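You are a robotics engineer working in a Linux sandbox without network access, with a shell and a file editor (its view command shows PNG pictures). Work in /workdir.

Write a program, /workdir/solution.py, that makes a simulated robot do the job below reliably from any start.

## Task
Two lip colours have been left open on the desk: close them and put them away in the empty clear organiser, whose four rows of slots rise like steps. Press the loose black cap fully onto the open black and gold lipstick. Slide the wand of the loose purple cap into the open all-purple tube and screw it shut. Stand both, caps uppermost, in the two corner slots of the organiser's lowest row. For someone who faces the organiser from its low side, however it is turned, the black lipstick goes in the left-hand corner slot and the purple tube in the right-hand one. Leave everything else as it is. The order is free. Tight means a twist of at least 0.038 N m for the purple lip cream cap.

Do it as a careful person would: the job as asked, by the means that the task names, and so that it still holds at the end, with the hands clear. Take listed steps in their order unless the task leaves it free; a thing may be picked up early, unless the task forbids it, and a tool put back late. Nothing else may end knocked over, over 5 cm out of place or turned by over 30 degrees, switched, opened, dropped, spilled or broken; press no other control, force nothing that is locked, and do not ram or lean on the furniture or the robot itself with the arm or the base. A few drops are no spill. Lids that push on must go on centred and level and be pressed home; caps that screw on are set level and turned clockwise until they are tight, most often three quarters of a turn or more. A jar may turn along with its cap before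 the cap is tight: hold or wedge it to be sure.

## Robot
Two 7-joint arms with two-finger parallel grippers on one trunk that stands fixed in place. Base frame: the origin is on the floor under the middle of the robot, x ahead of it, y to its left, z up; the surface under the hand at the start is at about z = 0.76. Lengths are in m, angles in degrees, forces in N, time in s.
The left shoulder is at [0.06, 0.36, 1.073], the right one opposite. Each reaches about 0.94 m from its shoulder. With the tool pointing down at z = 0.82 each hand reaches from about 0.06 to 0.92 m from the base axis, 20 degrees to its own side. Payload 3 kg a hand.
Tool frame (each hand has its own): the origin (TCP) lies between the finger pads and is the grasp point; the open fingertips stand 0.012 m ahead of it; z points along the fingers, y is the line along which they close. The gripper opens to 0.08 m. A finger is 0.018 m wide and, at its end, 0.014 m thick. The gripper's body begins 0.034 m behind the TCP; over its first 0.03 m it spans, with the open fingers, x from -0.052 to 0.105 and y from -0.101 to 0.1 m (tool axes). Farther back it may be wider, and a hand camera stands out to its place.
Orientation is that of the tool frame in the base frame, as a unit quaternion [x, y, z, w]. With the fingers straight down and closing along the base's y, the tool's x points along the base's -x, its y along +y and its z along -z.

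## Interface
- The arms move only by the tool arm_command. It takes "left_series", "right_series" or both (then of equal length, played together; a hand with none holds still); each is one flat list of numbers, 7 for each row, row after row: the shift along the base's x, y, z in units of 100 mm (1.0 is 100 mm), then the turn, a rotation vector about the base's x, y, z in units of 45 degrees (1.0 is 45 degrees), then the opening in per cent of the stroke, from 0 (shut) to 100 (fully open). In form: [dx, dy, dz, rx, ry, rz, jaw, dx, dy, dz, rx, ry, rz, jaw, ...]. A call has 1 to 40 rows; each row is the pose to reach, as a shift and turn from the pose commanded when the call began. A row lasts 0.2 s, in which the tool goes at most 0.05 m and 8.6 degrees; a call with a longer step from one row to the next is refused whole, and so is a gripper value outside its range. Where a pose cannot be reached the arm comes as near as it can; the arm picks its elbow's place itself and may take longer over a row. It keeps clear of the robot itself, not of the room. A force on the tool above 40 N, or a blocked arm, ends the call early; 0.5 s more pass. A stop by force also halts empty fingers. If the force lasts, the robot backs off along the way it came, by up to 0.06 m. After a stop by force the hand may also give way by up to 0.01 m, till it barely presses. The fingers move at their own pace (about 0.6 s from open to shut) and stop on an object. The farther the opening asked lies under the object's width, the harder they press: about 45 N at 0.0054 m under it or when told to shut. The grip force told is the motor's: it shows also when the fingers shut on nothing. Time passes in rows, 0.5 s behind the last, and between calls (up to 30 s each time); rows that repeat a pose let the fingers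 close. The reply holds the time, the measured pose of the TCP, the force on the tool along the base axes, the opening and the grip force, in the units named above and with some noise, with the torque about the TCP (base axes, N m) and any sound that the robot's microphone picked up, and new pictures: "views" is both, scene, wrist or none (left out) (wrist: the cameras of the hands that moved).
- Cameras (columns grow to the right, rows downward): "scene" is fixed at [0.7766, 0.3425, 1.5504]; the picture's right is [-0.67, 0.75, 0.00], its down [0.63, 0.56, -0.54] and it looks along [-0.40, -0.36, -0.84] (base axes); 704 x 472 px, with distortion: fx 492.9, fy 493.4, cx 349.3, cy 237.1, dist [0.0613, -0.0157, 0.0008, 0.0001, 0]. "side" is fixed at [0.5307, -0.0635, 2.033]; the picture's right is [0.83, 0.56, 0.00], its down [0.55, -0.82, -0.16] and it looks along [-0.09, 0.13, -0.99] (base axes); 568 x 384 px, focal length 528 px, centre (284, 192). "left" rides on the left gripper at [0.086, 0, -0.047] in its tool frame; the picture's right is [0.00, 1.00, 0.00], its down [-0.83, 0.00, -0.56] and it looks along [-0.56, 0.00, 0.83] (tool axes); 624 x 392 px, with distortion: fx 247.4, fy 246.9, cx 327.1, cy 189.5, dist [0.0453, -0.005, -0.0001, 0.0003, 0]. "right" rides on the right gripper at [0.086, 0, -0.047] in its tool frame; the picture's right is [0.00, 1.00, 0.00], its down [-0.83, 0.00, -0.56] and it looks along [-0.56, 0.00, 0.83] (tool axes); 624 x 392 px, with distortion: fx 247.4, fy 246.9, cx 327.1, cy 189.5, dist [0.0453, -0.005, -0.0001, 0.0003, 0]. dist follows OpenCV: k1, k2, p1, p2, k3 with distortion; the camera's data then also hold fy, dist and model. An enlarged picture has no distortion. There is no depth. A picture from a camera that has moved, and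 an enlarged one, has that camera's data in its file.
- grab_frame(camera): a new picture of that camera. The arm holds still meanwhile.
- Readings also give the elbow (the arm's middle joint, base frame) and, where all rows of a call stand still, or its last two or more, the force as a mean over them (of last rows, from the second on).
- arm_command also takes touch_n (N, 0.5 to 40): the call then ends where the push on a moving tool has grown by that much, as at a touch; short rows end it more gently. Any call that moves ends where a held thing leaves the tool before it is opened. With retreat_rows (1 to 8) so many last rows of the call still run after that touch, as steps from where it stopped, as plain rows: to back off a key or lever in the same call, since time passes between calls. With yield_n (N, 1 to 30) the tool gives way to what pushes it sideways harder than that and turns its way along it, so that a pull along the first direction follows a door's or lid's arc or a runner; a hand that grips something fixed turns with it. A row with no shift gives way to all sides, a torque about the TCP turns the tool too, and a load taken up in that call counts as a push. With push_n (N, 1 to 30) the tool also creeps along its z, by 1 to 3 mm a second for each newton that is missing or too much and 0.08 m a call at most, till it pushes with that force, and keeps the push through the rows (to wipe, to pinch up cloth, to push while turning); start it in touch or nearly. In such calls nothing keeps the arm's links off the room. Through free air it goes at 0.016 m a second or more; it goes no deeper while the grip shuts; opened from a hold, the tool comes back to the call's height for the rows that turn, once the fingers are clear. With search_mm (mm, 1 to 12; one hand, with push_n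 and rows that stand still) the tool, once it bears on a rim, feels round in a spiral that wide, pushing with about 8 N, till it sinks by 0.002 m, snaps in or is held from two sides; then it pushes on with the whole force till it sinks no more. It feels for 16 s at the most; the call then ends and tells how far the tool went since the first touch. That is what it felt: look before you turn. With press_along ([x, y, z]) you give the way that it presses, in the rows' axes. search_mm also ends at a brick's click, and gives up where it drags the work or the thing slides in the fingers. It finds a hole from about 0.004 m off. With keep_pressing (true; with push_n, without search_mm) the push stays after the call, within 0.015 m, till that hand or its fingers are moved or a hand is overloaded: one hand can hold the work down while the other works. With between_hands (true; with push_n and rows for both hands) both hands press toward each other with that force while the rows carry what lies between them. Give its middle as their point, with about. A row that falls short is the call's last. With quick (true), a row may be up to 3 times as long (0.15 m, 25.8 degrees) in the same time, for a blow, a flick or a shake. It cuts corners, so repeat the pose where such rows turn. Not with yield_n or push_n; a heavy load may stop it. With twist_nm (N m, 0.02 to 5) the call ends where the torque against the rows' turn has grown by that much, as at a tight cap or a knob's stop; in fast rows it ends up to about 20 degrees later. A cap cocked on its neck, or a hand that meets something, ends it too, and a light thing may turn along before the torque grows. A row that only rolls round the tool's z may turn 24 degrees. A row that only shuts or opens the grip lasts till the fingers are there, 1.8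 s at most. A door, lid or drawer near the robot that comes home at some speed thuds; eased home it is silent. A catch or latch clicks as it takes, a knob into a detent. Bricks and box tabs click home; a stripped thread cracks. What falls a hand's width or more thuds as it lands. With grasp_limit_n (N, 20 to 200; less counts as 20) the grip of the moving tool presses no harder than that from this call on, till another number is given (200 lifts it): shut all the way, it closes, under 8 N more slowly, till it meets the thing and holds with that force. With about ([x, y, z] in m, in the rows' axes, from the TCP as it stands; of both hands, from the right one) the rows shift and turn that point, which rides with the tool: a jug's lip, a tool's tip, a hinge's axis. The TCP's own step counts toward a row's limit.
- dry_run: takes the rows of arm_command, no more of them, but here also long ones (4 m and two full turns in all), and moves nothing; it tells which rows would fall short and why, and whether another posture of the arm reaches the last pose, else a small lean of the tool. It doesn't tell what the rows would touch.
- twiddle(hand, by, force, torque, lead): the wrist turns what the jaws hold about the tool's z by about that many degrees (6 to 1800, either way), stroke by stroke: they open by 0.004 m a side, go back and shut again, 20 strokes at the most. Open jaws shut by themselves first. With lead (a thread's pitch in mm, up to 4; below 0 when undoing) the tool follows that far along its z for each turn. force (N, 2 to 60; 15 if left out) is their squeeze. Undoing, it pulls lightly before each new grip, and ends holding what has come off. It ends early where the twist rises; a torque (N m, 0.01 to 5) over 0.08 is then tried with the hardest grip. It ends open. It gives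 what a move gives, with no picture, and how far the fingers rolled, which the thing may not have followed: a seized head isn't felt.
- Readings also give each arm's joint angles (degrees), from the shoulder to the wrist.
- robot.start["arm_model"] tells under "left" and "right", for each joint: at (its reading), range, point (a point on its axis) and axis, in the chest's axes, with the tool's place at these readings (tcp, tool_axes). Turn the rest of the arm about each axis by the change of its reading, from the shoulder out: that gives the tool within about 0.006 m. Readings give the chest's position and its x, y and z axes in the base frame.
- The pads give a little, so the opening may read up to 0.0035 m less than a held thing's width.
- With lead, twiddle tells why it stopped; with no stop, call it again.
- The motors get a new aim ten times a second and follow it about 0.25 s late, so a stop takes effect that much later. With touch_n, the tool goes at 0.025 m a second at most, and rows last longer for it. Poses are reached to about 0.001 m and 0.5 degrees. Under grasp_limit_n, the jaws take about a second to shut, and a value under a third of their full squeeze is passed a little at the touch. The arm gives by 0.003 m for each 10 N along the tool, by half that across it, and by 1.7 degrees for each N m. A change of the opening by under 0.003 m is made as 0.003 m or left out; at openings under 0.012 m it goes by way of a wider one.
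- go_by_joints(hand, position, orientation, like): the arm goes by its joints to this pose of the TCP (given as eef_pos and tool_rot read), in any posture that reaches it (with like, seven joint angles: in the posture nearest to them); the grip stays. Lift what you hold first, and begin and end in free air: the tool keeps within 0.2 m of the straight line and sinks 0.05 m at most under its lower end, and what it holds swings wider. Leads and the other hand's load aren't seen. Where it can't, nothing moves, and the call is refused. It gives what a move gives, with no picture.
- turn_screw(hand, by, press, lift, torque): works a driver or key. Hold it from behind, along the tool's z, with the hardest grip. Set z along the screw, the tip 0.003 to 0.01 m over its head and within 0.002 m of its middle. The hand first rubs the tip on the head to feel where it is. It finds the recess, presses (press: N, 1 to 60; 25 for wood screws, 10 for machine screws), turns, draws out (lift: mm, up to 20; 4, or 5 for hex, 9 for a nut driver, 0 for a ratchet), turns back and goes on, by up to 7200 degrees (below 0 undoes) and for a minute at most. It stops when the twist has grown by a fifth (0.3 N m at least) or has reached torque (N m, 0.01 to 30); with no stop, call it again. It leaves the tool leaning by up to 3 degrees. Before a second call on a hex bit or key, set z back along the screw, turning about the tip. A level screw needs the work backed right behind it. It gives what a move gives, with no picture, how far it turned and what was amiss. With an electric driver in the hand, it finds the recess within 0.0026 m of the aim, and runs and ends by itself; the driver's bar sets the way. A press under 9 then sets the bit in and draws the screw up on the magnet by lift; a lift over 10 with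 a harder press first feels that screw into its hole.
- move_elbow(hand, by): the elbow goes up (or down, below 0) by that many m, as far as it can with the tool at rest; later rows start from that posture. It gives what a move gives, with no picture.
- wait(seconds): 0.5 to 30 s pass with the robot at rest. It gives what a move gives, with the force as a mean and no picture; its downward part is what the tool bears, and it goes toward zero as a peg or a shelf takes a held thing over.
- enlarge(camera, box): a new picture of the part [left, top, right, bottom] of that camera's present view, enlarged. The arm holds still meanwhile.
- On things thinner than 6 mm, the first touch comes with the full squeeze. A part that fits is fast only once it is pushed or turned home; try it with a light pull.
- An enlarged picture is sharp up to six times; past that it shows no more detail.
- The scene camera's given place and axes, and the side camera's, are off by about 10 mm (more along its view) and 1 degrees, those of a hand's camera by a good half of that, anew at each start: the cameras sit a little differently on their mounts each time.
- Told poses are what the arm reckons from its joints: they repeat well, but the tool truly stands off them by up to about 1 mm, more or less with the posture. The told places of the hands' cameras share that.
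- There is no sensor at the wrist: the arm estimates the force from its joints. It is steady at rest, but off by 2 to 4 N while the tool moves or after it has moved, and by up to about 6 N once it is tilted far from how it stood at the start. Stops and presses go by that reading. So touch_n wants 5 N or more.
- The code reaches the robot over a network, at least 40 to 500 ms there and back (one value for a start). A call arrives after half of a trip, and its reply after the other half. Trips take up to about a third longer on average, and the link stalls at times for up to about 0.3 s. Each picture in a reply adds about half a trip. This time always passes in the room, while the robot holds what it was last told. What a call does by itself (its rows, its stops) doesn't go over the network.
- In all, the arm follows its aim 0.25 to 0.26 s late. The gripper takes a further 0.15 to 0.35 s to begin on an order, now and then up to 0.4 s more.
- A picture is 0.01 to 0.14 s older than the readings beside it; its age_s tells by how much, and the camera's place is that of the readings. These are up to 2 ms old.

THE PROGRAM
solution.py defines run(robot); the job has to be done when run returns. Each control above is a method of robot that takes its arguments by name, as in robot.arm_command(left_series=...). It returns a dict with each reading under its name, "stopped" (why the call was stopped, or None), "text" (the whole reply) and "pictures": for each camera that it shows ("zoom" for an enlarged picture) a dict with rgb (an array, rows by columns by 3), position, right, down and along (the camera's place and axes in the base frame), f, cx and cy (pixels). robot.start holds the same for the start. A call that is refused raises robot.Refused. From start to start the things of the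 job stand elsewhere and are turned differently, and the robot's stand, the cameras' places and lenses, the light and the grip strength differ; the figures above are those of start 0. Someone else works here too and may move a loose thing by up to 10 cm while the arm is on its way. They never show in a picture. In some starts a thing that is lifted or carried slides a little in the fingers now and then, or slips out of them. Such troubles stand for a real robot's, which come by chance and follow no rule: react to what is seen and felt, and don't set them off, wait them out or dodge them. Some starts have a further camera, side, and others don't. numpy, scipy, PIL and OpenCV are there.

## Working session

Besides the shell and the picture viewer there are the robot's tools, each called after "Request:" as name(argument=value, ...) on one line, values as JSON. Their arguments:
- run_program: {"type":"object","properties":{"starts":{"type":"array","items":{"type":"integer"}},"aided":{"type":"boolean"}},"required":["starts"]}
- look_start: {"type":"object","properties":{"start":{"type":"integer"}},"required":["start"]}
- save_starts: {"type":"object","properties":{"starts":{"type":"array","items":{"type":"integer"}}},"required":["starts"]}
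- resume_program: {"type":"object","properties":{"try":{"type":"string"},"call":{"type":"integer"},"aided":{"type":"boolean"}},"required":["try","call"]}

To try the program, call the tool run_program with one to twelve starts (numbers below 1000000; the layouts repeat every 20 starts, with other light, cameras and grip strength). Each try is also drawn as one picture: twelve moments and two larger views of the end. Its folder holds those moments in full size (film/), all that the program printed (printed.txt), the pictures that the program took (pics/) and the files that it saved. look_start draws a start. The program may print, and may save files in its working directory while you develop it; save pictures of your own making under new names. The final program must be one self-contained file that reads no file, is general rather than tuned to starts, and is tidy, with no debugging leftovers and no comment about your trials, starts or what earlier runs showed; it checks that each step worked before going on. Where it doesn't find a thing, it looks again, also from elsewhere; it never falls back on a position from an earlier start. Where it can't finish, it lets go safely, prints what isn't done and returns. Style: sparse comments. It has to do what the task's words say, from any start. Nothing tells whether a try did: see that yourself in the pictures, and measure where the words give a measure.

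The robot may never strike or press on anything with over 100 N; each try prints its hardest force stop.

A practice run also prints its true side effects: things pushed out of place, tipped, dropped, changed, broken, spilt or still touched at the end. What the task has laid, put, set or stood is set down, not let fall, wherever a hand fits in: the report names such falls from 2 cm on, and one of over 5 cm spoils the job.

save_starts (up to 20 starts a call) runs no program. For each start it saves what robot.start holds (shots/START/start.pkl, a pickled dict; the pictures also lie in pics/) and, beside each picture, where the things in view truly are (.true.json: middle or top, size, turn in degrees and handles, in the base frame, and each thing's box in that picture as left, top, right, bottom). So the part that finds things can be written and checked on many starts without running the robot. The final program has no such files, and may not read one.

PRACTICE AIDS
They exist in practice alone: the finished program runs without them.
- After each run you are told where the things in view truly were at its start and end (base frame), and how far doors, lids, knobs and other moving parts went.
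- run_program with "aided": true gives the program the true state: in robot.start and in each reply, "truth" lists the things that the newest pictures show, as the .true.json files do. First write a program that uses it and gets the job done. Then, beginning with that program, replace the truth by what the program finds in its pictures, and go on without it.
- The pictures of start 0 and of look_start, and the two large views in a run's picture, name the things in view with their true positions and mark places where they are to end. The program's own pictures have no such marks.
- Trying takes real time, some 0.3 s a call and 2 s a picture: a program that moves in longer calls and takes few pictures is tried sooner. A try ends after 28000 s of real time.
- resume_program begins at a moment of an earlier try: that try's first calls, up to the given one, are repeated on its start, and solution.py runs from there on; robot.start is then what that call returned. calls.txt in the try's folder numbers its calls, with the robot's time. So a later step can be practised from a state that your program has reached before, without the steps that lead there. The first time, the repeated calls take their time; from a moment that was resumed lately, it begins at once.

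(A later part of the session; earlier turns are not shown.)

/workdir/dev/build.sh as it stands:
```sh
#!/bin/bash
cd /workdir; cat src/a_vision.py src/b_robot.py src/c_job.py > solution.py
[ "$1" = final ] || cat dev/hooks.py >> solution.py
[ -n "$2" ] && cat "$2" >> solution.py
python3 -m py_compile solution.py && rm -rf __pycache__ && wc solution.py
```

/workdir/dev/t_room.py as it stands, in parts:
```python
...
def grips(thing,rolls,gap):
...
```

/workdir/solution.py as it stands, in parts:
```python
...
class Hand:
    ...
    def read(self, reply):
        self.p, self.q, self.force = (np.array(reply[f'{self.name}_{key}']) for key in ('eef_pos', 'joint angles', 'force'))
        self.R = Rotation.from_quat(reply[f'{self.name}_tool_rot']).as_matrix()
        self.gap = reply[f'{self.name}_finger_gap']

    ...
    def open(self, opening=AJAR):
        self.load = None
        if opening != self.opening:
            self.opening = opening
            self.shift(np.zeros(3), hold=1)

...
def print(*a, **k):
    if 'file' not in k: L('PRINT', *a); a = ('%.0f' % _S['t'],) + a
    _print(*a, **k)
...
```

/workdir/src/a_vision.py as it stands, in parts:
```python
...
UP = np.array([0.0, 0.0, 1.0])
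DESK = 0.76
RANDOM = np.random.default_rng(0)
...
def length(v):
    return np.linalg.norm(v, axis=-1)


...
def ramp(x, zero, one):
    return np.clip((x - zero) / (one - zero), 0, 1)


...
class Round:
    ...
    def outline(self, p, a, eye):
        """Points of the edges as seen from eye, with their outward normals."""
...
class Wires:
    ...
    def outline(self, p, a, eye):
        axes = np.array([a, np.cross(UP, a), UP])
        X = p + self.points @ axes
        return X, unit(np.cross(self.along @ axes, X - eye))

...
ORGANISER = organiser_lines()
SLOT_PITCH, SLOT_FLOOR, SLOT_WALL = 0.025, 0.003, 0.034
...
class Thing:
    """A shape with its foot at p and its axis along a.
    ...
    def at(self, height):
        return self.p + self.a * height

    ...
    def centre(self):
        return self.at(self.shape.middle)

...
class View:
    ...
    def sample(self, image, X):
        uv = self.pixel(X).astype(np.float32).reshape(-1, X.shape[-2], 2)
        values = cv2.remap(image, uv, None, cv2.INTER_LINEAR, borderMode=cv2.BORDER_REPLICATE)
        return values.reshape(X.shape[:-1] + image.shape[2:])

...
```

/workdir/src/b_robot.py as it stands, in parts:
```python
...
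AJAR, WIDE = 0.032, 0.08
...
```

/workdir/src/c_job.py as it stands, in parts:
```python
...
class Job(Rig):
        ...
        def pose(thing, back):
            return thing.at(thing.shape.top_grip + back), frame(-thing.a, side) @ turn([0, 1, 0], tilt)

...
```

Request:
run_program(starts=[10,12,13], aided=true)

```text
start 10: the program ran to its end; ended at 615 s after 451 calls; force stops 0; side effects: none; picture: runs/029_start10/film.png
truly, at the start (base frame, m): black lipstick middle [0.559, 0.142, 0.773], turned 27.0 degrees; front row first slot top [0.603, 0.092, 0.763], turned -90.0 degrees; purple lip cream middle [0.437, -0.07, 0.768], turned -90.0 degrees; front row sixth slot top [0.602, -0.033, 0.763], turned -90.0 degrees; highlighter middle [0.645, 0.302, 0.767], turned 92.0 degrees; highlighter middle [0.65, 0.276, 0.767], turned 87.0 degrees; black lipstick cap middle [0.45, 0.23, 0.784], turned -90.0 degrees; highlighter middle [0.656, 0.25, 0.767], turned 82.0 degrees; sponge middle [0.57, 0.42, 0.773]; black lipstick sleeve middle [0.559, 0.142, 0.8], turned to -0.0 degrees (shut 0.0, open 360.0); black lipstick bullet middle [0.559, 0.142, 0.799], slid to -0.0 (shut 0.0, open 0.011); green highlighter cap middle [0.69, 0.303, 0.767], turned 92.0 degrees; pink highlighter cap middle [0.696, 0.273, 0.767], turned 87.0 degrees; yellow highlighter cap middle [0.701, 0.243, 0.767], turned 82.0 degrees; pink-cap lip gloss cap middle [0.684, -0.29, 0.767], turned 86.0 degrees; crusted cream lip oil cap middle [0.709, -0.215, 0.768], turned 81.0 degrees
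truly, at the end (base frame, m): black lipstick middle [0.603, 0.094, 0.776], turned 27.0 degrees; front row first slot top [0.603, 0.092, 0.763], turned -90.0 degrees; purple lip cream middle [0.603, -0.033, 0.8], turned 45.0 degrees; front row sixth slot top [0.602, -0.033, 0.763], turned -90.0 degrees; sponge middle [0.57, 0.42, 0.773]; highlighter middle [0.645, 0.302, 0.767], turned 92.0 degrees; flower-cap lip gloss cap middle [0.65, -0.377, 0.767], turned 15.0 degrees; highlighter middle [0.65, 0.276, 0.767], turned 87.0 degrees; pink-cap lip gloss cap middle [0.684, -0.29, 0.767], turned 86.0 degrees; pale pink lemon-print lip gloss cap middle [0.641, -0.436, 0.769], turned 76.0 degrees; highlighter middle [0.656, 0.25, 0.767], turned 82.0 degrees; flower-cap lip gloss middle [0.656, -0.399, 0.767], turned 15.0 degrees; frosted-cap lip tint cap middle [0.703, -0.308, 0.769], turned 86.0 degrees; coral and pink lip tint middle [0.67, -0.385, 0.768], turned -161.0 degrees; short pink black-cap lip gloss cap middle [0.697, -0.273, 0.768], turned 83.0 degrees; pale pink lemon-print lip gloss middle [0.661, -0.441, 0.769], turned 76.0 degrees
truly, parts that move: black lipstick sleeve turns from 0 (shut) to 360 (open) degrees: -0 at the start, -0 to -0 on the way, -0 at the end; black lipstick bullet slides from 0 (shut) to 11 (open) mm: -0 at the start, -0 to -0 on the way, -0 at the end; white earphone case lid turns from 0 (shut) to 115 (open) degrees: -0 at the start, -0 to -0 on the way, -0 at the end
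41 INJECT knock black cap
41 black lipstick: injected
49 INJECT reversed
85 black lipstick: the black cap had to be moved to a free place first
161 black lipstick: the black cap was upside down
313 INJECT to wall purple cap 0.073
313 purple lip cream: injected
342 purple lip cream: neither hand got round the purple cap
393 purple lip cream: the purple cap had to be moved to a free place first
615 Both are closed and stand in their slots.

start 12: the program ran to its end; ended at 675 s after 490 calls; force stops 0; side effects: none; picture: runs/029_start12/film.png
truly, at the start (base frame, m): black lipstick middle [0.416, 0.193, 0.773], turned 34.0 degrees; front row first slot top [0.653, 0.142, 0.763], turned -90.0 degrees; purple lip cream middle [0.487, -0.02, 0.768], turned -90.0 degrees; front row sixth slot top [0.653, 0.017, 0.763], turned -90.0 degrees; black lipstick cap middle [0.5, 0.28, 0.784], turned -90.0 degrees; highlighter middle [0.695, 0.352, 0.767], turned 92.0 degrees; highlighter middle [0.7, 0.326, 0.767], turned 87.0 degrees; highlighter middle [0.706, 0.3, 0.767], turned 82.0 degrees; crusted cream lip oil cap middle [0.759, -0.165, 0.768], turned 81.0 degrees; sponge middle [0.62, 0.47, 0.773]; crusted white lip tint cap middle [0.761, -0.184, 0.766], turned 82.0 degrees; purple lip cream cap middle [0.457, -0.12, 0.768], turned -90.0 degrees; pink-cap lip gloss cap middle [0.734, -0.24, 0.767], turned 86.0 degrees; clear lipstick organiser middle [0.69, 0.08, 0.791], turned -90.0 degrees; long red black-cap lip gloss cap middle [0.765, -0.208, 0.768], turned 83.0 degrees; short pink black-cap lip gloss cap middle [0.748, -0.223, 0.768], turned 83.0 degrees
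truly, at the end (base frame, m): black lipstick middle [0.652, 0.142, 0.776], turned 34.0 degrees; front row first slot top [0.653, 0.142, 0.763], turned -90.0 degrees; purple lip cream middle [0.653, 0.018, 0.8], turned 45.0 degrees; front row sixth slot top [0.653, 0.017, 0.763], turned -90.0 degrees; sponge middle [0.62, 0.47, 0.773]; highlighter middle [0.695, 0.352, 0.767], turned 92.0 degrees; pale pink lemon-print lip gloss cap middle [0.691, -0.386, 0.769], turned 76.0 degrees; highlighter middle [0.7, 0.326, 0.767], turned 87.0 degrees; flower-cap lip gloss cap middle [0.7, -0.327, 0.767], turned 15.0 degrees; highlighter middle [0.707, 0.302, 0.768], turned 82.0 degrees; flower-cap lip gloss middle [0.706, -0.349, 0.767], turned 15.0 degrees; black lipstick cap middle [0.652, 0.142, 0.808], turned -1.0 degrees; coral and pink lip tint middle [0.72, -0.335, 0.768], turned -161.0 degrees; black lipstick sleeve middle [0.652, 0.142, 0.803], turned to -0.0 degrees (shut 0.0, open 360.0); pale pink lemon-print lip gloss middle [0.711, -0.391, 0.769], turned 76.0 degrees; pink-cap lip gloss cap middle [0.734, -0.24, 0.767], turned 86.0 degrees
truly, parts that move: black lipstick sleeve turns from 0 (shut) to 360 (open) degrees: -0 at the start, -0 to -0 on the way, -0 at the end; black lipstick bullet slides from 0 (shut) to 11 (open) mm: -0 at the start, -0 to -0 on the way, -0 at the end; white earphone case lid turns from 0 (shut) to 115 (open) degrees: -0 at the start, -0 to -0 on the way, -0 at the end
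43 INJECT knock black cap
43 black lipstick: injected
51 INJECT reversed
90 black lipstick: the black cap had to be moved to a free place first
164 black lipstick: the black cap was upside down
321 INJECT to wall purple cap 0.075
321 purple lip cream: injected
349 purple lip cream: neither hand got round the purple cap
389 purple lip cream: neither hand got round the purple cap
439 purple lip cream: the purple cap had to be moved to a free place first
675 Both are closed and stand in their slots.

start 13: the program ran to its end; ended at 637 s after 496 calls; force stops 0; side effects: none; picture: runs/029_start13/film.png
truly, at the start (base frame, m): black lipstick middle [0.412, 0.046, 0.773], turned -135.0 degrees; front row first slot top [0.603, 0.093, 0.763], turned -90.0 degrees; purple lip cream middle [0.437, -0.07, 0.768], turned -90.0 degrees; front row sixth slot top [0.603, -0.032, 0.763], turned -90.0 degrees; pink-cap lip gloss cap middle [0.684, -0.29, 0.767], turned 86.0 degrees; short pink black-cap lip gloss cap middle [0.698, -0.272, 0.768], turned 83.0 degrees; crusted cream lip oil cap middle [0.709, -0.215, 0.768], turned 81.0 degrees; crusted white lip tint cap middle [0.711, -0.234, 0.766], turned 82.0 degrees; long red black-cap lip gloss cap middle [0.715, -0.258, 0.768], turned 83.0 degrees; frosted-cap lip tint cap middle [0.703, -0.308, 0.769], turned 86.0 degrees; purple lip cream cap middle [0.407, -0.17, 0.768], turned -90.0 degrees; highlighter middle [0.644, 0.302, 0.767], turned 92.0 degrees; highlighter middle [0.65, 0.276, 0.767], turned 87.0 degrees; highlighter middle [0.656, 0.25, 0.767], turned 82.0 degrees; black lipstick cap middle [0.45, 0.23, 0.784], turned -90.0 degrees; flower-cap lip gloss cap middle [0.65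, -0.377, 0.767], turned 16.0 degrees
truly, at the end (base frame, m): black lipstick middle [0.603, 0.092, 0.776], turned -135.0 degrees; front row first slot top [0.603, 0.092, 0.763], turned -90.0 degrees; purple lip cream middle [0.602, -0.032, 0.8], turned 54.0 degrees; front row sixth slot top [0.603, -0.033, 0.763], turned -90.0 degrees; sponge middle [0.57, 0.42, 0.773]; highlighter middle [0.644, 0.302, 0.767], turned 92.0 degrees; flower-cap lip gloss cap middle [0.65, -0.377, 0.767], turned 16.0 degrees; highlighter middle [0.65, 0.276, 0.767], turned 87.0 degrees; pink-cap lip gloss cap middle [0.684, -0.29, 0.767], turned 86.0 degrees; pale pink lemon-print lip gloss cap middle [0.641, -0.436, 0.769], turned 76.0 degrees; highlighter middle [0.656, 0.25, 0.767], turned 82.0 degrees; flower-cap lip gloss middle [0.656, -0.398, 0.767], turned 16.0 degrees; frosted-cap lip tint cap middle [0.703, -0.308, 0.769], turned 86.0 degrees; coral and pink lip tint middle [0.67, -0.385, 0.768], turned -161.0 degrees; short pink black-cap lip gloss cap middle [0.698, -0.272, 0.768], turned 83.0 degrees; pale pink lemon-print lip gloss middle [0.661, -0.441, 0.769], turned 76.0 degrees
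truly, parts that move: black lipstick sleeve turns from 0 (shut) to 360 (open) degrees: -0 at the start, -0 to -0 on the way, -0 at the end; black lipstick bullet slides from 0 (shut) to 11 (open) mm: -0 at the start, -0 to -0 on the way, -0 at the end; white earphone case lid turns from 0 (shut) to 115 (open) degrees: -0 at the start, -0 to -0 on the way, -0 at the end
37 INJECT knock black cap
37 black lipstick: injected
45 INJECT reversed
63 black lipstick: the black cap slipped out of the left hand
100 black lipstick: neither hand got round the black cap
148 black lipstick: the black cap had to be moved to a free place first
277 INJECT to wall purple cap 0.07
277 purple lip cream: injected
305 purple lip cream: neither hand got round the purple cap
351 purple lip cream: the purple cap had to be moved to a free place first
372 purple lip cream: the purple cap slipped out of the right hand
411 purple lip cream: the purple cap had to be moved to a free place first
636 Both are closed and stand in their slots.
```

```bash
cd /workdir; dev/build.sh final; awk 'length>120{print FILENAME":"FNR": "length}' src/*.py; python3 -m pyflakes solution.py 2>&1 | head; python3 - <<'E'
import re,ast
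s=open('/workdir/solution.py').read(); t=ast.parse(s)
names=[n.name for n in ast.walk(t) if isinstance(n,(ast.FunctionDef,ast.ClassDef))]+[x.id for n in t.body if isinstance(n,ast.Assign) for tg in n.targets for x in ast.walk(tg) if isinstance(x,ast.Name)]
print([n for n in set(names) if len(re.findall(r'\b'+n+r'\b',s))<2])
E
awk 'length>120' src/*.py
```

```text
 1378  7983 65993 solution.py
src/a_vision.py:320: 121
src/a_vision.py:324: 121
src/a_vision.py:400: 130
src/a_vision.py:479: 121
src/a_vision.py:520: 121
src/b_robot.py:38: 125
src/b_robot.py:90: 124
src/b_robot.py:112: 125
src/c_job.py:220: 123
src/c_job.py:272: 121
src/c_job.py:426: 130
src/c_job.py:435: 128
python3.13: No module named pyflakes
['run']
        return RANDOM.permutation(X[self.sample(image - cv2.blur(image, (width, width)), X[:, None])[:, 0] > 0.25])[:600]
        fine, coarse = (cv2.GaussianBlur(self.grey, (0, 0), max(w / size, k)) for w, k in ((0.0004, 0.3), (0.0016, 1.6)))
                weight = seen * ramp(strength, 0.01, 0.07) / (1 + (error / np.maximum(span * (0.3 + 200 * span), size)) ** 2) ** 2
    X += (view.centre - X) * RANDOM.uniform(DESK + 0.015 - X[:, 2:], DESK + 0.08 - X[:, 2:]) / (view.centre[2] - near[2])
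    scores = np.array([view.sample(lines, places[:, None] + ORGANISER.outline(0, a, UP)[0][1::3]).mean(1) for a in axes])
        self.p0, self.R0 = np.array(model['tcp']) + chest, Rotation.from_matrix(np.transpose(model['tool_axes'])).as_matrix()
        self.p, self.q, self.force = (np.array(reply[f'{self.name}_{key}']) for key in ('eef_pos', 'joint angles', 'force'))
        series = np.c_[np.outer(share, by) * 10, np.outer(share, twist) / 45, np.full(len(share), self.opening / WIDE * 100)]
        untried = [pose for pose in grips(self.known[shape]) if sum(length(pose[0] - p) < 0.003 for p in self.blocked) < 2]
        axes = [axis * np.sign(axis @ (thing.centre - organiser.p)) for axis in (organiser.a, np.cross(UP, organiser.a))]
        cap, body = (Thing(shape, whole.at(h), whole.a, whole.n) for shape, h in ((product.cap, product.seat), (product.body, 0)))
        return organiser.at(-1.5 * SLOT_PITCH) + np.cross(UP, organiser.a) * 2.5 * SLOT_PITCH * product.corner + UP * SLOT_FLOOR
```

```bash
cd /workdir; python3 - <<'E'
def sub(p,pairs):
    s=open(p).read()
    for a,b in pairs:
        assert s.count(a)==1,a
        s=s.replace(a,b)
    open(p,'w').write(s)
sub('src/a_vision.py',[
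("        return RANDOM.permutation(X[self.sample(image - cv2.blur(image, (width, width)), X[:, None])[:, 0] > 0.25])[:600]",
 "        excess = self.sample(image - cv2.blur(image, (width, width)), X[:, None])[:, 0]\n        return RANDOM.permutation(X[excess > 0.25])[:600]"),
("        fine, coarse = (cv2.GaussianBlur(self.grey, (0, 0), max(w / size, k)) for w, k in ((0.0004, 0.3), (0.0016, 1.6)))",
 "        fine = cv2.GaussianBlur(self.grey, (0, 0), max(0.0004 / size, 0.3))\n        coarse = cv2.GaussianBlur(self.grey, (0, 0), max(0.0016 / size, 1.6))"),
("                weight = seen * ramp(strength, 0.01, 0.07) / (1 + (error / np.maximum(span * (0.3 + 200 * span), size)) ** 2) ** 2",
 "                outlier = error / np.maximum(span * (0.3 + 200 * span), size)\n                weight = seen * ramp(strength, 0.01, 0.07) / (1 + outlier ** 2) ** 2"),
("    X += (view.centre - X) * RANDOM.uniform(DESK + 0.015 - X[:, 2:], DESK + 0.08 - X[:, 2:]) / (view.centre[2] - near[2])",
 "    rise = RANDOM.uniform(DESK + 0.015, DESK + 0.08, (len(X), 1)) - near[2]\n    X += (view.centre - X) * rise / (view.centre[2] - near[2])"),
("    scores = np.array([view.sample(lines, places[:, None] + ORGANISER.outline(0, a, UP)[0][1::3]).mean(1) for a in axes])",
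 "    patterns = [ORGANISER.outline(0, a, UP)[0][1::3] for a in axes]\n    scores = np.array([view.sample(lines, places[:, None] + pattern).mean(1) for pattern in patterns])"),
])
sub('src/b_robot.py',[
("        self.p0, self.R0 = np.array(model['tcp']) + chest, Rotation.from_matrix(np.transpose(model['tool_axes'])).as_matrix()",
 "        self.p0 = np.array(model['tcp']) + chest\n        self.R0 = Rotation.from_matrix(np.transpose(model['tool_axes'])).as_matrix()"),
("        self.p, self.q, self.force = (np.array(reply[f'{self.name}_{key}']) for key in ('eef_pos', 'joint angles', 'force'))",
 "        keys = 'eef_pos', 'joint angles', 'force'\n        self.p, self.q, self.force = (np.array(reply[f'{self.name}_{key}']) for key in keys)"),
("        series = np.c_[np.outer(share, by) * 10, np.outer(share, twist) / 45, np.full(len(share), self.opening / WIDE * 100)]",
 "        jaw = np.full(len(share), self.opening / WIDE * 100)\n        series = np.c_[np.outer(share, by) * 10, np.outer(share, twist) / 45, jaw]"),
])
sub('src/c_job.py',[
("        untried = [pose for pose in grips(self.known[shape]) if sum(length(pose[0] - p) < 0.003 for p in self.blocked) < 2]",
 "        untried = [(p, R) for p, R in grips(self.known[shape])\n                   if sum(length(p - point) < 0.003 for point in self.blocked) < 2]"),
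("        axes = [axis * np.sign(axis @ (thing.centre - organiser.p)) for axis in (organiser.a, np.cross(UP, organiser.a))]",
 "        axes = [a * np.sign(a @ (thing.centre - organiser.p)) for a in (organiser.a, np.cross(UP, organiser.a))]"),
("        cap, body = (Thing(shape, whole.at(h), whole.a, whole.n) for shape, h in ((product.cap, product.seat), (product.body, 0)))",
 "        cap = Thing(product.cap, whole.at(product.seat), whole.a, whole.n)\n        body = Thing(product.body, whole.p, whole.a, whole.n)"),
("        return organiser.at(-1.5 * SLOT_PITCH) + np.cross(UP, organiser.a) * 2.5 * SLOT_PITCH * product.corner + UP * SLOT_FLOOR",
 "        aside = np.cross(UP, organiser.a) * 2.5 * SLOT_PITCH * product.corner\n        return organiser.at(-1.5 * SLOT_PITCH) + aside + UP * SLOT_FLOOR"),
])
E
dev/build.sh; awk 'length>120' src/*.py; rm -rf src_v2; cp -r src src_v2
```

```text
 1465  8530 70492 solution.py
```

Request:
run_program(starts=[120,221,322,423,524,625,726,827,928,1029])

```text
start 120: the program ran to its end; ended at 345 s after 258 calls; force stops 0; side effects: none; picture: runs/030_start120/film.png
truly, at the start (base frame, m): black lipstick middle [0.602, 0.287, 0.773], turned 72.0 degrees; front row first slot top [0.653, 0.092, 0.763], turned -90.0 degrees; purple lip cream middle [0.487, -0.07, 0.768], turned -90.0 degrees; front row sixth slot top [0.652, -0.033, 0.763], turned -90.0 degrees; black lipstick cap middle [0.5, 0.23, 0.784], turned -90.0 degrees; black lipstick sleeve middle [0.602, 0.287, 0.8], turned to -0.0 degrees (shut 0.0, open 360.0); black lipstick bullet middle [0.602, 0.287, 0.799], slid to -0.0 (shut 0.0, open 0.011); purple lip cream cap middle [0.457, -0.17, 0.768], turned -90.0 degrees;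 clear lipstick organiser middle [0.69, 0.03, 0.791], turned -90.0 degrees; sponge middle [0.62, 0.42, 0.773]; crusted cream lip oil cap middle [0.759, -0.215, 0.768], turned 81.0 degrees; crusted white lip tint cap middle [0.761, -0.234, 0.766], turned 82.0 degrees; pink-cap lip gloss cap middle [0.734, -0.29, 0.767], turned 86.0 degrees; highlighter middle [0.695, 0.302, 0.767], turned 92.0 degrees; highlighter middle [0.7, 0.276, 0.767], turned 87.0 degrees; long red black-cap lip gloss cap middle [0.765, -0.258, 0.768], turned 83.0 degrees
truly, at the end (base frame, m): black lipstick middle [0.652, 0.092, 0.776], turned 72.0 degrees; front row first slot top [0.653, 0.092, 0.763], turned -90.0 degrees; purple lip cream middle [0.652, -0.033, 0.8], turned 45.0 degrees; front row sixth slot top [0.653, -0.033, 0.763], turned -90.0 degrees; sponge middle [0.62, 0.42, 0.773]; highlighter middle [0.695, 0.302, 0.767], turned 92.0 degrees; flower-cap lip gloss cap middle [0.7, -0.377, 0.767], turned 15.0 degrees; highlighter middle [0.7, 0.276, 0.767], turned 87.0 degrees; pale pink lemon-print lip gloss cap middle [0.691, -0.436, 0.769], turned 76.0 degrees; pink-cap lip gloss cap middle [0.734, -0.29, 0.767], turned 86.0 degrees; highlighter middle [0.706, 0.25, 0.767], turned 82.0 degrees; flower-cap lip gloss middle [0.706, -0.399, 0.767], turned 15.0 degrees; coral and pink lip tint middle [0.72, -0.385, 0.768], turned -161.0 degrees; frosted-cap lip tint cap middle [0.753, -0.308, 0.769], turned 86.0 degrees; pale pink lemon-print lip gloss middle [0.711, -0.441, 0.769], turned 76.0 degrees; short pink black-cap lip gloss cap middle [0.747, -0.273, 0.768], turned 83.0 degrees
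truly, parts that move: black lipstick sleeve turns from 0 (shut) to 360 (open) degrees: -0 at the start, -0 to -0 on the way, -0 at the end; black lipstick bullet slides from 0 (shut) to 11 (open) mm: -0 at the start, -0 to -0 on the way, -0 at the end; white earphone case lid turns from 0 (shut) to 115 (open) degrees: -0 at the start, -0 to -0 on the way, -0 at the end
344 Both are closed and stand in their slots.

start 221: the program ran to its end; ended at 376 s after 272 calls; force stops 0; side effects: none; picture: runs/030_start221/film.png
truly, at the start (base frame, m): black lipstick middle [0.548, 0.164, 0.773], turned -66.0 degrees; front row first slot top [0.603, 0.043, 0.763], turned -90.0 degrees; purple lip cream middle [0.437, -0.12, 0.768], turned -90.0 degrees; front row sixth slot top [0.603, -0.082, 0.763], turned -90.0 degrees; black lipstick sleeve middle [0.548, 0.164, 0.8], turned to -0.0 degrees (shut 0.0, open 360.0); black lipstick bullet middle [0.548, 0.164, 0.799], slid to -0.0 (shut 0.0, open 0.011); black lipstick cap middle [0.45, 0.18, 0.784], turned -90.0 degrees; highlighter middle [0.644, 0.252, 0.767], turned 92.0 degrees; highlighter middle [0.65, 0.226, 0.767], turned 87.0 degrees; highlighter middle [0.656, 0.2, 0.767], turned 82.0 degrees; sponge middle [0.57, 0.37, 0.773]; green highlighter cap middle [0.69, 0.253, 0.767], turned 92.0 degrees; pink highlighter cap middle [0.696, 0.223, 0.767], turned 87.0 degrees; yellow highlighter cap middle [0.701, 0.193, 0.767], turned 82.0 degrees; pink-cap lip gloss cap middle [0.684, -0.34, 0.767], turned 86.0 degrees; short pink black-cap lip gloss cap middle [0.698, -0.322, 0.768], turned 83.0 degrees
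truly, at the end (base frame, m): black lipstick middle [0.603, 0.042, 0.776], turned -66.0 degrees; front row first slot top [0.603, 0.042, 0.763], turned -90.0 degrees; purple lip cream middle [0.603, -0.082, 0.8], turned -64.0 degrees; front row sixth slot top [0.603, -0.083, 0.763], turned -90.0 degrees; sponge middle [0.57, 0.37, 0.773]; pink-cap lip gloss cap middle [0.684, -0.34, 0.767], turned 86.0 degrees; highlighter middle [0.644, 0.252, 0.767], turned 92.0 degrees; flower-cap lip gloss cap middle [0.65, -0.427, 0.767], turned 16.0 degrees; frosted-cap lip tint cap middle [0.703, -0.358, 0.769], turned 86.0 degrees; highlighter middle [0.65, 0.226, 0.767], turned 87.0 degrees; short pink black-cap lip gloss cap middle [0.698, -0.322, 0.768], turned 83.0 degrees; coral and pink lip tint middle [0.67, -0.435, 0.768], turned -161.0 degrees; pale pink lemon-print lip gloss cap middle [0.641, -0.486, 0.769], turned 76.0 degrees; long red black-cap lip gloss cap middle [0.715, -0.308, 0.768], turned 83.0 degrees; flower-cap lip gloss middle [0.656, -0.448, 0.767], turned 16.0 degrees; highlighter middle [0.656, 0.2, 0.767], turned 82.0 degrees
truly, parts that move: black lipstick sleeve turns from 0 (shut) to 360 (open) degrees: -0 at the start, -0 to -0 on the way, -0 at the end; black lipstick bullet slides from 0 (shut) to 11 (open) mm: -0 at the start, -0 to -0 on the way, -0 at the end; white earphone case lid turns from 0 (shut) to 115 (open) degrees: -0 at the start, -0 to -0 on the way, -0 at the end
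166 purple lip cream: the open tube is not where it was
376 Both are closed and stand in their slots.

start 322: the program ran to its end; ended at 354 s after 292 calls; force stops 0; side effects: none; picture: runs/030_start322/film.png
truly, at the start (base frame, m): black lipstick middle [0.613, 0.146, 0.773], turned 16.0 degrees; front row first slot top [0.703, 0.143, 0.763], turned -90.0 degrees; purple lip cream middle [0.537, -0.02, 0.768], turned -90.0 degrees; front row sixth slot top [0.703, 0.018, 0.763], turned -90.0 degrees; black lipstick cap middle [0.55, 0.28, 0.784], turned -90.0 degrees; black lipstick sleeve middle [0.613, 0.146, 0.8], turned to -0.0 degrees (shut 0.0, open 360.0); black lipstick bullet middle [0.613, 0.146, 0.799], slid to -0.0 (shut 0.0, open 0.011); pink-cap lip gloss cap middle [0.784, -0.24, 0.767], turned 86.0 degrees; purple lip cream cap middle [0.507, -0.12, 0.768], turned -90.0 degrees; short pink black-cap lip gloss cap middle [0.798, -0.222, 0.768], turned 83.0 degrees; frosted-cap lip tint cap middle [0.803, -0.258, 0.769], turned 86.0 degrees; crusted white lip tint cap middle [0.811, -0.184, 0.766], turned 82.0 degrees; long red black-cap lip gloss cap middle [0.815, -0.208, 0.768], turned 83.0 degrees; flower-cap lip gloss cap middle [0.75, -0.327, 0.767], turned 16.0 degrees; crusted cream lip oil cap middle [0.809, -0.165, 0.768], turned 81.0 degrees; pink-cap lip gloss middle [0.812, -0.242, 0.767], turned 86.0 degrees
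truly, at the end (base frame, m): black lipstick middle [0.703, 0.142, 0.776], turned 16.0 degrees; front row first slot top [0.703, 0.142, 0.763], turned -90.0 degrees; purple lip cream middle [0.702, 0.017, 0.8], turned -83.0 degrees; front row sixth slot top [0.703, 0.017, 0.763], turned -90.0 degrees; sponge middle [0.67, 0.47, 0.773]; highlighter middle [0.744, 0.352, 0.767], turned 92.0 degrees; pale pink lemon-print lip gloss cap middle [0.741, -0.386, 0.769], turned 76.0 degrees; highlighter middle [0.75, 0.326, 0.767], turned 87.0 degrees; flower-cap lip gloss cap middle [0.75, -0.327, 0.767], turned 16.0 degrees; highlighter middle [0.756, 0.3, 0.767], turned 82.0 degrees; black lipstick cap middle [0.703, 0.142, 0.808], turned -90.0 degrees; black lipstick sleeve middle [0.703, 0.142, 0.803], turned to -0.0 degrees (shut 0.0, open 360.0); flower-cap lip gloss middle [0.756, -0.348, 0.767], turned 16.0 degrees; coral and pink lip tint middle [0.77, -0.335, 0.768], turned -161.0 degrees; pale pink lemon-print lip gloss middle [0.761, -0.391, 0.769], turned 76.0 degrees; pink-cap lip gloss cap middle [0.784, -0.24, 0.767], turned 86.0 degrees
truly, parts that move: black lipstick sleeve turns from 0 (shut) to 360 (open) degrees: -0 at the start, -0 to -0 on the way, -0 at the end; black lipstick bullet slides from 0 (shut) to 11 (open) mm: -0 at the start, -0 to -0 on the way, -0 at the end; white earphone case lid turns from 0 (shut) to 115 (open) degrees: -0 at the start, -0 to -0 on the way, -0 at the end
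176 purple lip cream: the open tube slipped out of the right hand
354 Both are closed and stand in their slots.

start 423: the program ran to its end; ended at 380 s after 257 calls; force stops 0; side effects: none; picture: runs/030_start423/film.png
truly, at the start (base frame, m): black lipstick middle [0.664, 0.184, 0.773], turned 132.0 degrees; front row first slot top [0.703, 0.092, 0.763], turned -90.0 degrees; purple lip cream middle [0.537, -0.07, 0.768], turned -90.0 degrees; front row sixth slot top [0.702, -0.033, 0.763], turned -90.0 degrees; black lipstick cap middle [0.55, 0.23, 0.784], turned -90.0 degrees; pink-cap lip gloss cap middle [0.784, -0.29, 0.767], turned 86.0 degrees; frosted-cap lip tint cap middle [0.803, -0.308, 0.769], turned 86.0 degrees; short pink black-cap lip gloss cap middle [0.797, -0.273, 0.768], turned 83.0 degrees; flower-cap lip gloss cap middle [0.75, -0.377, 0.767], turned 15.0 degrees; long red black-cap lip gloss cap middle [0.815, -0.258, 0.768], turned 83.0 degrees; crusted white lip tint cap middle [0.811, -0.234, 0.766], turned 82.0 degrees; crusted cream lip oil cap middle [0.809, -0.215, 0.768], turned 81.0 degrees; purple lip cream cap middle [0.507, -0.17, 0.768], turned -90.0 degrees; coral and pink lip tint middle [0.77, -0.385, 0.768], turned -161.0 degrees; pink-cap lip gloss middle [0.812, -0.292, 0.767], turned 86.0 degrees; flower-cap lip gloss middle [0.756, -0.399, 0.767], turned 15.0 degrees
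truly, at the end (base frame, m): black lipstick middle [0.702, 0.091, 0.776], turned 132.0 degrees; front row first slot top [0.703, 0.092, 0.763], turned -90.0 degrees; purple lip cream middle [0.701, -0.032, 0.8], turned 50.0 degrees; front row sixth slot top [0.703, -0.033, 0.763], turned -90.0 degrees; sponge middle [0.67, 0.42, 0.773]; highlighter middle [0.745, 0.302, 0.767], turned 92.0 degrees; flower-cap lip gloss cap middle [0.75, -0.377, 0.767], turned 15.0 degrees; highlighter middle [0.75, 0.276, 0.767], turned 87.0 degrees; pale pink lemon-print lip gloss cap middle [0.741, -0.436, 0.769], turned 76.0 degrees; pink-cap lip gloss cap middle [0.784, -0.29, 0.767], turned 86.0 degrees; highlighter middle [0.756, 0.25, 0.767], turned 82.0 degrees; flower-cap lip gloss middle [0.756, -0.399, 0.767], turned 15.0 degrees; coral and pink lip tint middle [0.77, -0.385, 0.768], turned -161.0 degrees; frosted-cap lip tint cap middle [0.803, -0.308, 0.769], turned 86.0 degrees; pale pink lemon-print lip gloss middle [0.761, -0.441, 0.769], turned 76.0 degrees; short pink black-cap lip gloss cap middle [0.797, -0.273, 0.768], turned 83.0 degrees
truly, parts that move: black lipstick sleeve turns from 0 (shut) to 360 (open) degrees: -0 at the start, -0 to -0 on the way, -0 at the end; black lipstick bullet slides from 0 (shut) to 11 (open) mm: -0 at the start, -0 to -0 on the way, -0 at the end; white earphone case lid turns from 0 (shut) to 115 (open) degrees: -0 at the start, -0 to -0 on the way, -0 at the end
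379 Both are closed and stand in their slots.

start 524: the program ran to its end; ended at 389 s after 277 calls; force stops 0; side effects: none; picture: runs/030_start524/film.png
truly, at the start (base frame, m): black lipstick middle [0.593, 0.252, 0.773], turned 131.0 degrees; front row first slot top [0.703, 0.092, 0.763], turned -90.0 degrees; purple lip cream middle [0.537, -0.07, 0.768], turned -90.0 degrees; front row sixth slot top [0.702, -0.033, 0.763], turned -90.0 degrees; purple lip cream cap middle [0.507, -0.17, 0.768], turned -90.0 degrees; black lipstick sleeve middle [0.593, 0.252, 0.8], turned to -0.0 degrees (shut 0.0, open 360.0); black lipstick bullet middle [0.593, 0.252, 0.799], slid to -0.0 (shut 0.0, open 0.011); black lipstick cap middle [0.55, 0.23, 0.784], turned -90.0 degrees; pink-cap lip gloss cap middle [0.784, -0.29, 0.767], turned 86.0 degrees; flower-cap lip gloss cap middle [0.75, -0.377, 0.767], turned 15.0 degrees; frosted-cap lip tint cap middle [0.803, -0.308, 0.769], turned 86.0 degrees; short pink black-cap lip gloss cap middle [0.797, -0.273, 0.768], turned 83.0 degrees; crusted white lip tint cap middle [0.811, -0.234, 0.766], turned 82.0 degrees; long red black-cap lip gloss cap middle [0.815, -0.258, 0.768], turned 83.0 degrees; crusted cream lip oil cap middle [0.809, -0.215, 0.768], turned 81.0 degrees; coral and pink lip tint middle [0.77, -0.385, 0.768], turned -161.0 degrees
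truly, at the end (base frame, m): black lipstick middle [0.703, 0.092, 0.776], turned 130.0 degrees; front row first slot top [0.703, 0.092, 0.763], turned -90.0 degrees; purple lip cream middle [0.702, -0.032, 0.8], turned 37.0 degrees; front row sixth slot top [0.703, -0.033, 0.763], turned -90.0 degrees; sponge middle [0.67, 0.42, 0.773]; highlighter middle [0.745, 0.302, 0.767], turned 92.0 degrees; flower-cap lip gloss cap middle [0.75, -0.377, 0.767], turned 15.0 degrees; highlighter middle [0.75, 0.276, 0.767], turned 87.0 degrees; pale pink lemon-print lip gloss cap middle [0.741, -0.436, 0.769], turned 76.0 degrees; pink-cap lip gloss cap middle [0.784, -0.29, 0.767], turned 86.0 degrees; highlighter middle [0.756, 0.25, 0.767], turned 82.0 degrees; flower-cap lip gloss middle [0.756, -0.399, 0.767], turned 15.0 degrees; coral and pink lip tint middle [0.77, -0.385, 0.768], turned -161.0 degrees; frosted-cap lip tint cap middle [0.803, -0.308, 0.769], turned 86.0 degrees; pale pink lemon-print lip gloss middle [0.761, -0.441, 0.769], turned 76.0 degrees; short pink black-cap lip gloss cap middle [0.797, -0.273, 0.768], turned 83.0 degrees
truly, parts that move: black lipstick sleeve turns from 0 (shut) to 360 (open) degrees: -0 at the start, -0 to -0 on the way, -0 at the end; black lipstick bullet slides from 0 (shut) to 11 (open) mm: -0 at the start, -0 to -0 on the way, -0 at the end; white earphone case lid turns from 0 (shut) to 115 (open) degrees: -0 at the start, -0 to -0 on the way, -0 at the end
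389 Both are closed and stand in their slots.

start 625: the program ran to its end; ended at 452 s after 367 calls; force stops 0; side effects: none; picture: runs/030_start625/film.png
truly, at the start (base frame, m): black lipstick middle [0.404, 0.213, 0.773], turned 80.0 degrees; front row first slot top [0.653, 0.142, 0.763], turned -90.0 degrees; purple lip cream middle [0.487, -0.02, 0.768], turned -90.0 degrees; front row sixth slot top [0.653, 0.017, 0.763], turned -90.0 degrees; black lipstick cap middle [0.5, 0.28, 0.784], turned -90.0 degrees; black lipstick sleeve middle [0.404, 0.213, 0.8], turned to -0.0 degrees (shut 0.0, open 360.0); black lipstick bullet middle [0.404, 0.213, 0.799], slid to -0.0 (shut 0.0, open 0.011); purple lip cream cap middle [0.457, -0.12, 0.768], turned -90.0 degrees; clear lipstick organiser middle [0.69, 0.08, 0.791], turned -90.0 degrees; crusted cream lip oil cap middle [0.759, -0.165, 0.768], turned 81.0 degrees; pink-cap lip gloss cap middle [0.734, -0.24, 0.767], turned 86.0 degrees; crusted white lip tint cap middle [0.761, -0.184, 0.766], turned 82.0 degrees; sponge middle [0.62, 0.47, 0.773]; short pink black-cap lip gloss cap middle [0.748, -0.223, 0.768], turned 83.0 degrees; long red black-cap lip gloss cap middle [0.765, -0.208, 0.768], turned 83.0 degrees; frosted-cap lip tint cap middle [0.753, -0.258, 0.769], turned 86.0 degrees
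truly, at the end (base frame, m): black lipstick middle [0.653, 0.142, 0.776], turned 80.0 degrees; front row first slot top [0.653, 0.142, 0.763], turned -90.0 degrees; purple lip cream middle [0.651, 0.017, 0.8], turned 45.0 degrees; front row sixth slot top [0.653, 0.017, 0.763], turned -90.0 degrees; sponge middle [0.62, 0.47, 0.773]; highlighter middle [0.695, 0.352, 0.767], turned 92.0 degrees; pale pink lemon-print lip gloss cap middle [0.691, -0.386, 0.769], turned 76.0 degrees; highlighter middle [0.7, 0.326, 0.767], turned 87.0 degrees; flower-cap lip gloss cap middle [0.7, -0.327, 0.767], turned 15.0 degrees; highlighter middle [0.706, 0.3, 0.767], turned 82.0 degrees; flower-cap lip gloss middle [0.706, -0.349, 0.767], turned 15.0 degrees; black lipstick cap middle [0.653, 0.142, 0.808], turned -90.0 degrees; coral and pink lip tint middle [0.72, -0.335, 0.768], turned -161.0 degrees; black lipstick sleeve middle [0.653, 0.142, 0.803], turned to -0.0 degrees (shut 0.0, open 360.0); pale pink lemon-print lip gloss middle [0.711, -0.391, 0.769], turned 76.0 degrees; black lipstick bullet middle [0.653, 0.142, 0.802], slid to -0.0 (shut 0.0, open 0.011)
truly, parts that move: black lipstick sleeve turns from 0 (shut) to 360 (open) degrees: -0 at the start, -0 to -0 on the way, -0 at the end; black lipstick bullet slides from 0 (shut) to 11 (open) mm: -0 at the start, -0 to -0 on the way, -0 at the end; white earphone case lid turns from 0 (shut) to 115 (open) degrees: -0 at the start, -0 to -0 on the way, -0 at the end
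158 purple lip cream: the purple cap slipped out of the left hand
220 purple lip cream: the purple cap had to be moved to a free place first
452 Both are closed and stand in their slots.

start 726: the program ran to its end; ended at 371 s after 253 calls; force stops 0; side effects: none; picture: runs/030_start726/film.png
truly, at the start (base frame, m): black lipstick middle [0.349, 0.114, 0.773], turned -45.0 degrees; front row first slot top [0.603, 0.092, 0.763], turned -90.0 degrees; purple lip cream middle [0.437, -0.07, 0.768], turned -90.0 degrees; front row sixth slot top [0.602, -0.033, 0.763], turned -90.0 degrees; pink-cap lip gloss cap middle [0.684, -0.29, 0.767], turned 86.0 degrees; short pink black-cap lip gloss cap middle [0.697, -0.273, 0.768], turned 83.0 degrees; frosted-cap lip tint cap middle [0.703, -0.308, 0.769], turned 86.0 degrees; long red black-cap lip gloss cap middle [0.715, -0.258, 0.768], turned 83.0 degrees; crusted white lip tint cap middle [0.711, -0.234, 0.766], turned 82.0 degrees; crusted cream lip oil cap middle [0.709, -0.215, 0.768], turned 81.0 degrees; flower-cap lip gloss cap middle [0.65, -0.377, 0.767], turned 15.0 degrees; pink-cap lip gloss middle [0.712, -0.292, 0.767], turned 86.0 degrees; short pink black-cap lip gloss middle [0.722, -0.276, 0.768], turned 83.0 degrees; frosted-cap lip tint middle [0.727, -0.31, 0.769], turned 86.0 degrees; crusted cream lip oil middle [0.733, -0.219, 0.768], turned 81.0 degrees; long red black-cap lip gloss middle [0.74, -0.261, 0.768], turned 83.0 degrees
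truly, at the end (base frame, m): black lipstick middle [0.603, 0.092, 0.776], turned -45.0 degrees; front row first slot top [0.603, 0.092, 0.763], turned -90.0 degrees; purple lip cream middle [0.602, -0.033, 0.8], turned 45.0 degrees; front row sixth slot top [0.603, -0.033, 0.763], turned -90.0 degrees; sponge middle [0.57, 0.42, 0.773]; highlighter middle [0.645, 0.302, 0.767], turned 92.0 degrees; flower-cap lip gloss cap middle [0.65, -0.377, 0.767], turned 15.0 degrees; highlighter middle [0.65, 0.276, 0.767], turned 87.0 degrees; pink-cap lip gloss cap middle [0.684, -0.29, 0.767], turned 86.0 degrees; pale pink lemon-print lip gloss cap middle [0.641, -0.436, 0.769], turned 76.0 degrees; highlighter middle [0.656, 0.25, 0.767], turned 82.0 degrees; flower-cap lip gloss middle [0.656, -0.399, 0.767], turned 15.0 degrees; frosted-cap lip tint cap middle [0.703, -0.308, 0.769], turned 86.0 degrees; coral and pink lip tint middle [0.67, -0.385, 0.768], turned -161.0 degrees; short pink black-cap lip gloss cap middle [0.697, -0.273, 0.768], turned 83.0 degrees; pale pink lemon-print lip gloss middle [0.661, -0.441, 0.769], turned 76.0 degrees
truly, parts that move: black lipstick sleeve turns from 0 (shut) to 360 (open) degrees: -0 at the start, -0 to -0 on the way, -0 at the end; black lipstick bullet slides from 0 (shut) to 11 (open) mm: -0 at the start, -0 to -0 on the way, -0 at the end; white earphone case lid turns from 0 (shut) to 115 (open) degrees: -0 at the start, -0 to -0 on the way, -0 at the end
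370 Both are closed and stand in their slots.

start 827: the program ran to its end; ended at 332 s after 267 calls; force stops 0; side effects: none; picture: runs/030_start827/film.png
truly, at the start (base frame, m): black lipstick middle [0.495, 0.061, 0.773], turned 17.0 degrees; front row first slot top [0.703, 0.092, 0.763], turned -90.0 degrees; purple lip cream middle [0.537, -0.07, 0.768], turned -90.0 degrees; front row sixth slot top [0.702, -0.033, 0.763], turned -90.0 degrees; black lipstick cap middle [0.55, 0.23, 0.784], turned -90.0 degrees; sponge middle [0.67, 0.42, 0.773]; highlighter middle [0.745, 0.302, 0.767], turned 92.0 degrees; purple lip cream cap middle [0.507, -0.17, 0.768], turned -90.0 degrees; highlighter middle [0.75, 0.276, 0.767], turned 87.0 degrees; highlighter middle [0.756, 0.25, 0.767], turned 82.0 degrees; black lipstick sleeve middle [0.495, 0.061, 0.8], turned to -0.0 degrees (shut 0.0, open 360.0); black lipstick bullet middle [0.495, 0.061, 0.799], slid to -0.0 (shut 0.0, open 0.011); pink-cap lip gloss cap middle [0.784, -0.29, 0.767], turned 86.0 degrees; flower-cap lip gloss cap middle [0.75, -0.377, 0.767], turned 15.0 degrees; frosted-cap lip tint cap middle [0.803, -0.308, 0.769], turned 86.0 degrees; short pink black-cap lip gloss cap middle [0.797, -0.273, 0.768], turned 83.0 degrees
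truly, at the end (base frame, m): black lipstick middle [0.702, 0.093, 0.776], turned 17.0 degrees; front row first slot top [0.703, 0.092, 0.763], turned -90.0 degrees; purple lip cream middle [0.704, -0.033, 0.8], turned -162.0 degrees; front row sixth slot top [0.703, -0.033, 0.763], turned -90.0 degrees; sponge middle [0.67, 0.42, 0.773]; highlighter middle [0.745, 0.302, 0.767], turned 92.0 degrees; highlighter middle [0.75, 0.276, 0.767], turned 87.0 degrees; flower-cap lip gloss cap middle [0.75, -0.377, 0.767], turned 15.0 degrees; pale pink lemon-print lip gloss cap middle [0.741, -0.436, 0.769], turned 76.0 degrees; highlighter middle [0.756, 0.25, 0.767], turned 82.0 degrees; pink-cap lip gloss cap middle [0.784, -0.29, 0.767], turned 86.0 degrees; flower-cap lip gloss middle [0.756, -0.399, 0.767], turned 15.0 degrees; coral and pink lip tint middle [0.77, -0.385, 0.768], turned -161.0 degrees; frosted-cap lip tint cap middle [0.803, -0.308, 0.769], turned 86.0 degrees; pale pink lemon-print lip gloss middle [0.761, -0.441, 0.769], turned 76.0 degrees; short pink black-cap lip gloss cap middle [0.797, -0.273, 0.768], turned 83.0 degrees
truly, parts that move: black lipstick sleeve turns from 0 (shut) to 360 (open) degrees: -0 at the start, -0 to -0 on the way, -0 at the end; black lipstick bullet slides from 0 (shut) to 11 (open) mm: -0 at the start, -0 to -0 on the way, -0 at the end; white earphone case lid turns from 0 (shut) to 115 (open) degrees: -0 at the start, -0 to -0 on the way, -0 at the end
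150 purple lip cream: the open tube is not where it was
332 Both are closed and stand in their slots.

start 928: the program ran to its end; ended at 313 s after 260 calls; force stops 0; side effects: none; picture: runs/030_start928/film.png
truly, at the start (base frame, m): black lipstick middle [0.657, 0.317, 0.773], turned 4.0 degrees; front row first slot top [0.703, 0.093, 0.763], turned -90.0 degrees; purple lip cream middle [0.537, -0.07, 0.768], turned -90.0 degrees; front row sixth slot top [0.703, -0.032, 0.763], turned -90.0 degrees; black lipstick sleeve middle [0.657, 0.317, 0.8], turned to -0.0 degrees (shut 0.0, open 360.0); black lipstick bullet middle [0.657, 0.317, 0.799], slid to -0.0 (shut 0.0, open 0.011); black lipstick cap middle [0.55, 0.23, 0.784], turned -90.0 degrees; sponge middle [0.67, 0.42, 0.773]; highlighter middle [0.744, 0.302, 0.767], turned 92.0 degrees; highlighter middle [0.75, 0.276, 0.767], turned 87.0 degrees; highlighter middle [0.756, 0.25, 0.767], turned 82.0 degrees; purple lip cream cap middle [0.507, -0.17, 0.768], turned -90.0 degrees; pink-cap lip gloss cap middle [0.784, -0.29, 0.767], turned 86.0 degrees; green highlighter cap middle [0.79, 0.303, 0.767], turned 92.0 degrees; pink highlighter cap middle [0.796, 0.273, 0.767], turned 87.0 degrees; short pink black-cap lip gloss cap middle [0.798, -0.272, 0.768], turned 83.0 degrees
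truly, at the end (base frame, m): black lipstick middle [0.703, 0.092, 0.776], turned 4.0 degrees; front row first slot top [0.703, 0.092, 0.763], turned -90.0 degrees; purple lip cream middle [0.702, -0.032, 0.8], turned 42.0 degrees; front row sixth slot top [0.703, -0.033, 0.763], turned -90.0 degrees; sponge middle [0.67, 0.42, 0.773]; highlighter middle [0.744, 0.302, 0.767], turned 92.0 degrees; flower-cap lip gloss cap middle [0.75, -0.377, 0.767], turned 16.0 degrees; highlighter middle [0.75, 0.276, 0.767], turned 87.0 degrees; pale pink lemon-print lip gloss cap middle [0.741, -0.436, 0.769], turned 76.0 degrees; pink-cap lip gloss cap middle [0.784, -0.29, 0.767], turned 86.0 degrees; highlighter middle [0.756, 0.25, 0.767], turned 82.0 degrees; flower-cap lip gloss middle [0.756, -0.398, 0.767], turned 16.0 degrees; coral and pink lip tint middle [0.77, -0.385, 0.768], turned -161.0 degrees; frosted-cap lip tint cap middle [0.803, -0.308, 0.769], turned 86.0 degrees; pale pink lemon-print lip gloss middle [0.761, -0.441, 0.769], turned 76.0 degrees; short pink black-cap lip gloss cap middle [0.798, -0.272, 0.768], turned 83.0 degrees
truly, parts that move: black lipstick sleeve turns from 0 (shut) to 360 (open) degrees: -0 at the start, -0 to -0 on the way, -0 at the end; black lipstick bullet slides from 0 (shut) to 11 (open) mm: -0 at the start, -0 to -0 on the way, -0 at the end; white earphone case lid turns from 0 (shut) to 115 (open) degrees: -0 at the start, -0 to -0 on the way, -0 at the end
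313 Both are closed and stand in their slots.

start 1029: the program ran to its end; ended at 347 s after 274 calls; force stops 0; side effects: none; picture: runs/030_start1029/film.png
truly, at the start (base frame, m): black lipstick middle [0.579, 0.31, 0.773], turned 2.0 degrees; front row first slot top [0.653, 0.092, 0.763], turned -90.0 degrees; purple lip cream middle [0.487, -0.07, 0.768], turned -90.0 degrees; front row sixth slot top [0.652, -0.033, 0.763], turned -90.0 degrees; black lipstick cap middle [0.5, 0.23, 0.784], turned -90.0 degrees; black lipstick sleeve middle [0.579, 0.31, 0.8], turned to -0.0 degrees (shut 0.0, open 360.0); black lipstick bullet middle [0.579, 0.31, 0.799], slid to -0.0 (shut 0.0, open 0.011); sponge middle [0.62, 0.42, 0.773]; purple lip cream cap middle [0.457, -0.17, 0.768], turned -90.0 degrees; highlighter middle [0.695, 0.302, 0.767], turned 92.0 degrees; highlighter middle [0.7, 0.276, 0.767], turned 87.0 degrees; crusted cream lip oil cap middle [0.759, -0.215, 0.768], turned 81.0 degrees; crusted white lip tint cap middle [0.761, -0.234, 0.766], turned 82.0 degrees; highlighter middle [0.706, 0.25, 0.767], turned 82.0 degrees; pink-cap lip gloss cap middle [0.734, -0.29, 0.767], turned 86.0 degrees; short pink black-cap lip gloss cap middle [0.747, -0.273, 0.768], turned 83.0 degrees
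truly, at the end (base frame, m): black lipstick middle [0.652, 0.092, 0.776], turned 3.0 degrees; front row first slot top [0.653, 0.092, 0.763], turned -90.0 degrees; purple lip cream middle [0.652, -0.032, 0.8], turned -84.0 degrees; front row sixth slot top [0.652, -0.033, 0.763], turned -90.0 degrees; sponge middle [0.62, 0.42, 0.773]; highlighter middle [0.695, 0.302, 0.767], turned 92.0 degrees; flower-cap lip gloss cap middle [0.7, -0.377, 0.767], turned 15.0 degrees; highlighter middle [0.7, 0.276, 0.767], turned 87.0 degrees; pale pink lemon-print lip gloss cap middle [0.691, -0.436, 0.769], turned 76.0 degrees; pink-cap lip gloss cap middle [0.734, -0.29, 0.767], turned 86.0 degrees; highlighter middle [0.706, 0.25, 0.767], turned 82.0 degrees; flower-cap lip gloss middle [0.706, -0.399, 0.767], turned 15.0 degrees; coral and pink lip tint middle [0.72, -0.385, 0.768], turned -161.0 degrees; frosted-cap lip tint cap middle [0.753, -0.308, 0.769], turned 86.0 degrees; pale pink lemon-print lip gloss middle [0.711, -0.441, 0.769], turned 76.0 degrees; short pink black-cap lip gloss cap middle [0.747, -0.273, 0.768], turned 83.0 degrees
truly, parts that move: black lipstick sleeve turns from 0 (shut) to 360 (open) degrees: -0 at the start, -0 to -0 on the way, -0 at the end; black lipstick bullet slides from 0 (shut) to 11 (open) mm: -0 at the start, -0 to -0 on the way, -0 at the end; white earphone case lid turns from 0 (shut) to 115 (open) degrees: -0 at the start, -0 to -0 on the way, -0 at the end
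158 purple lip cream: the open tube is not where it was
347 Both are closed and stand in their slots.
```

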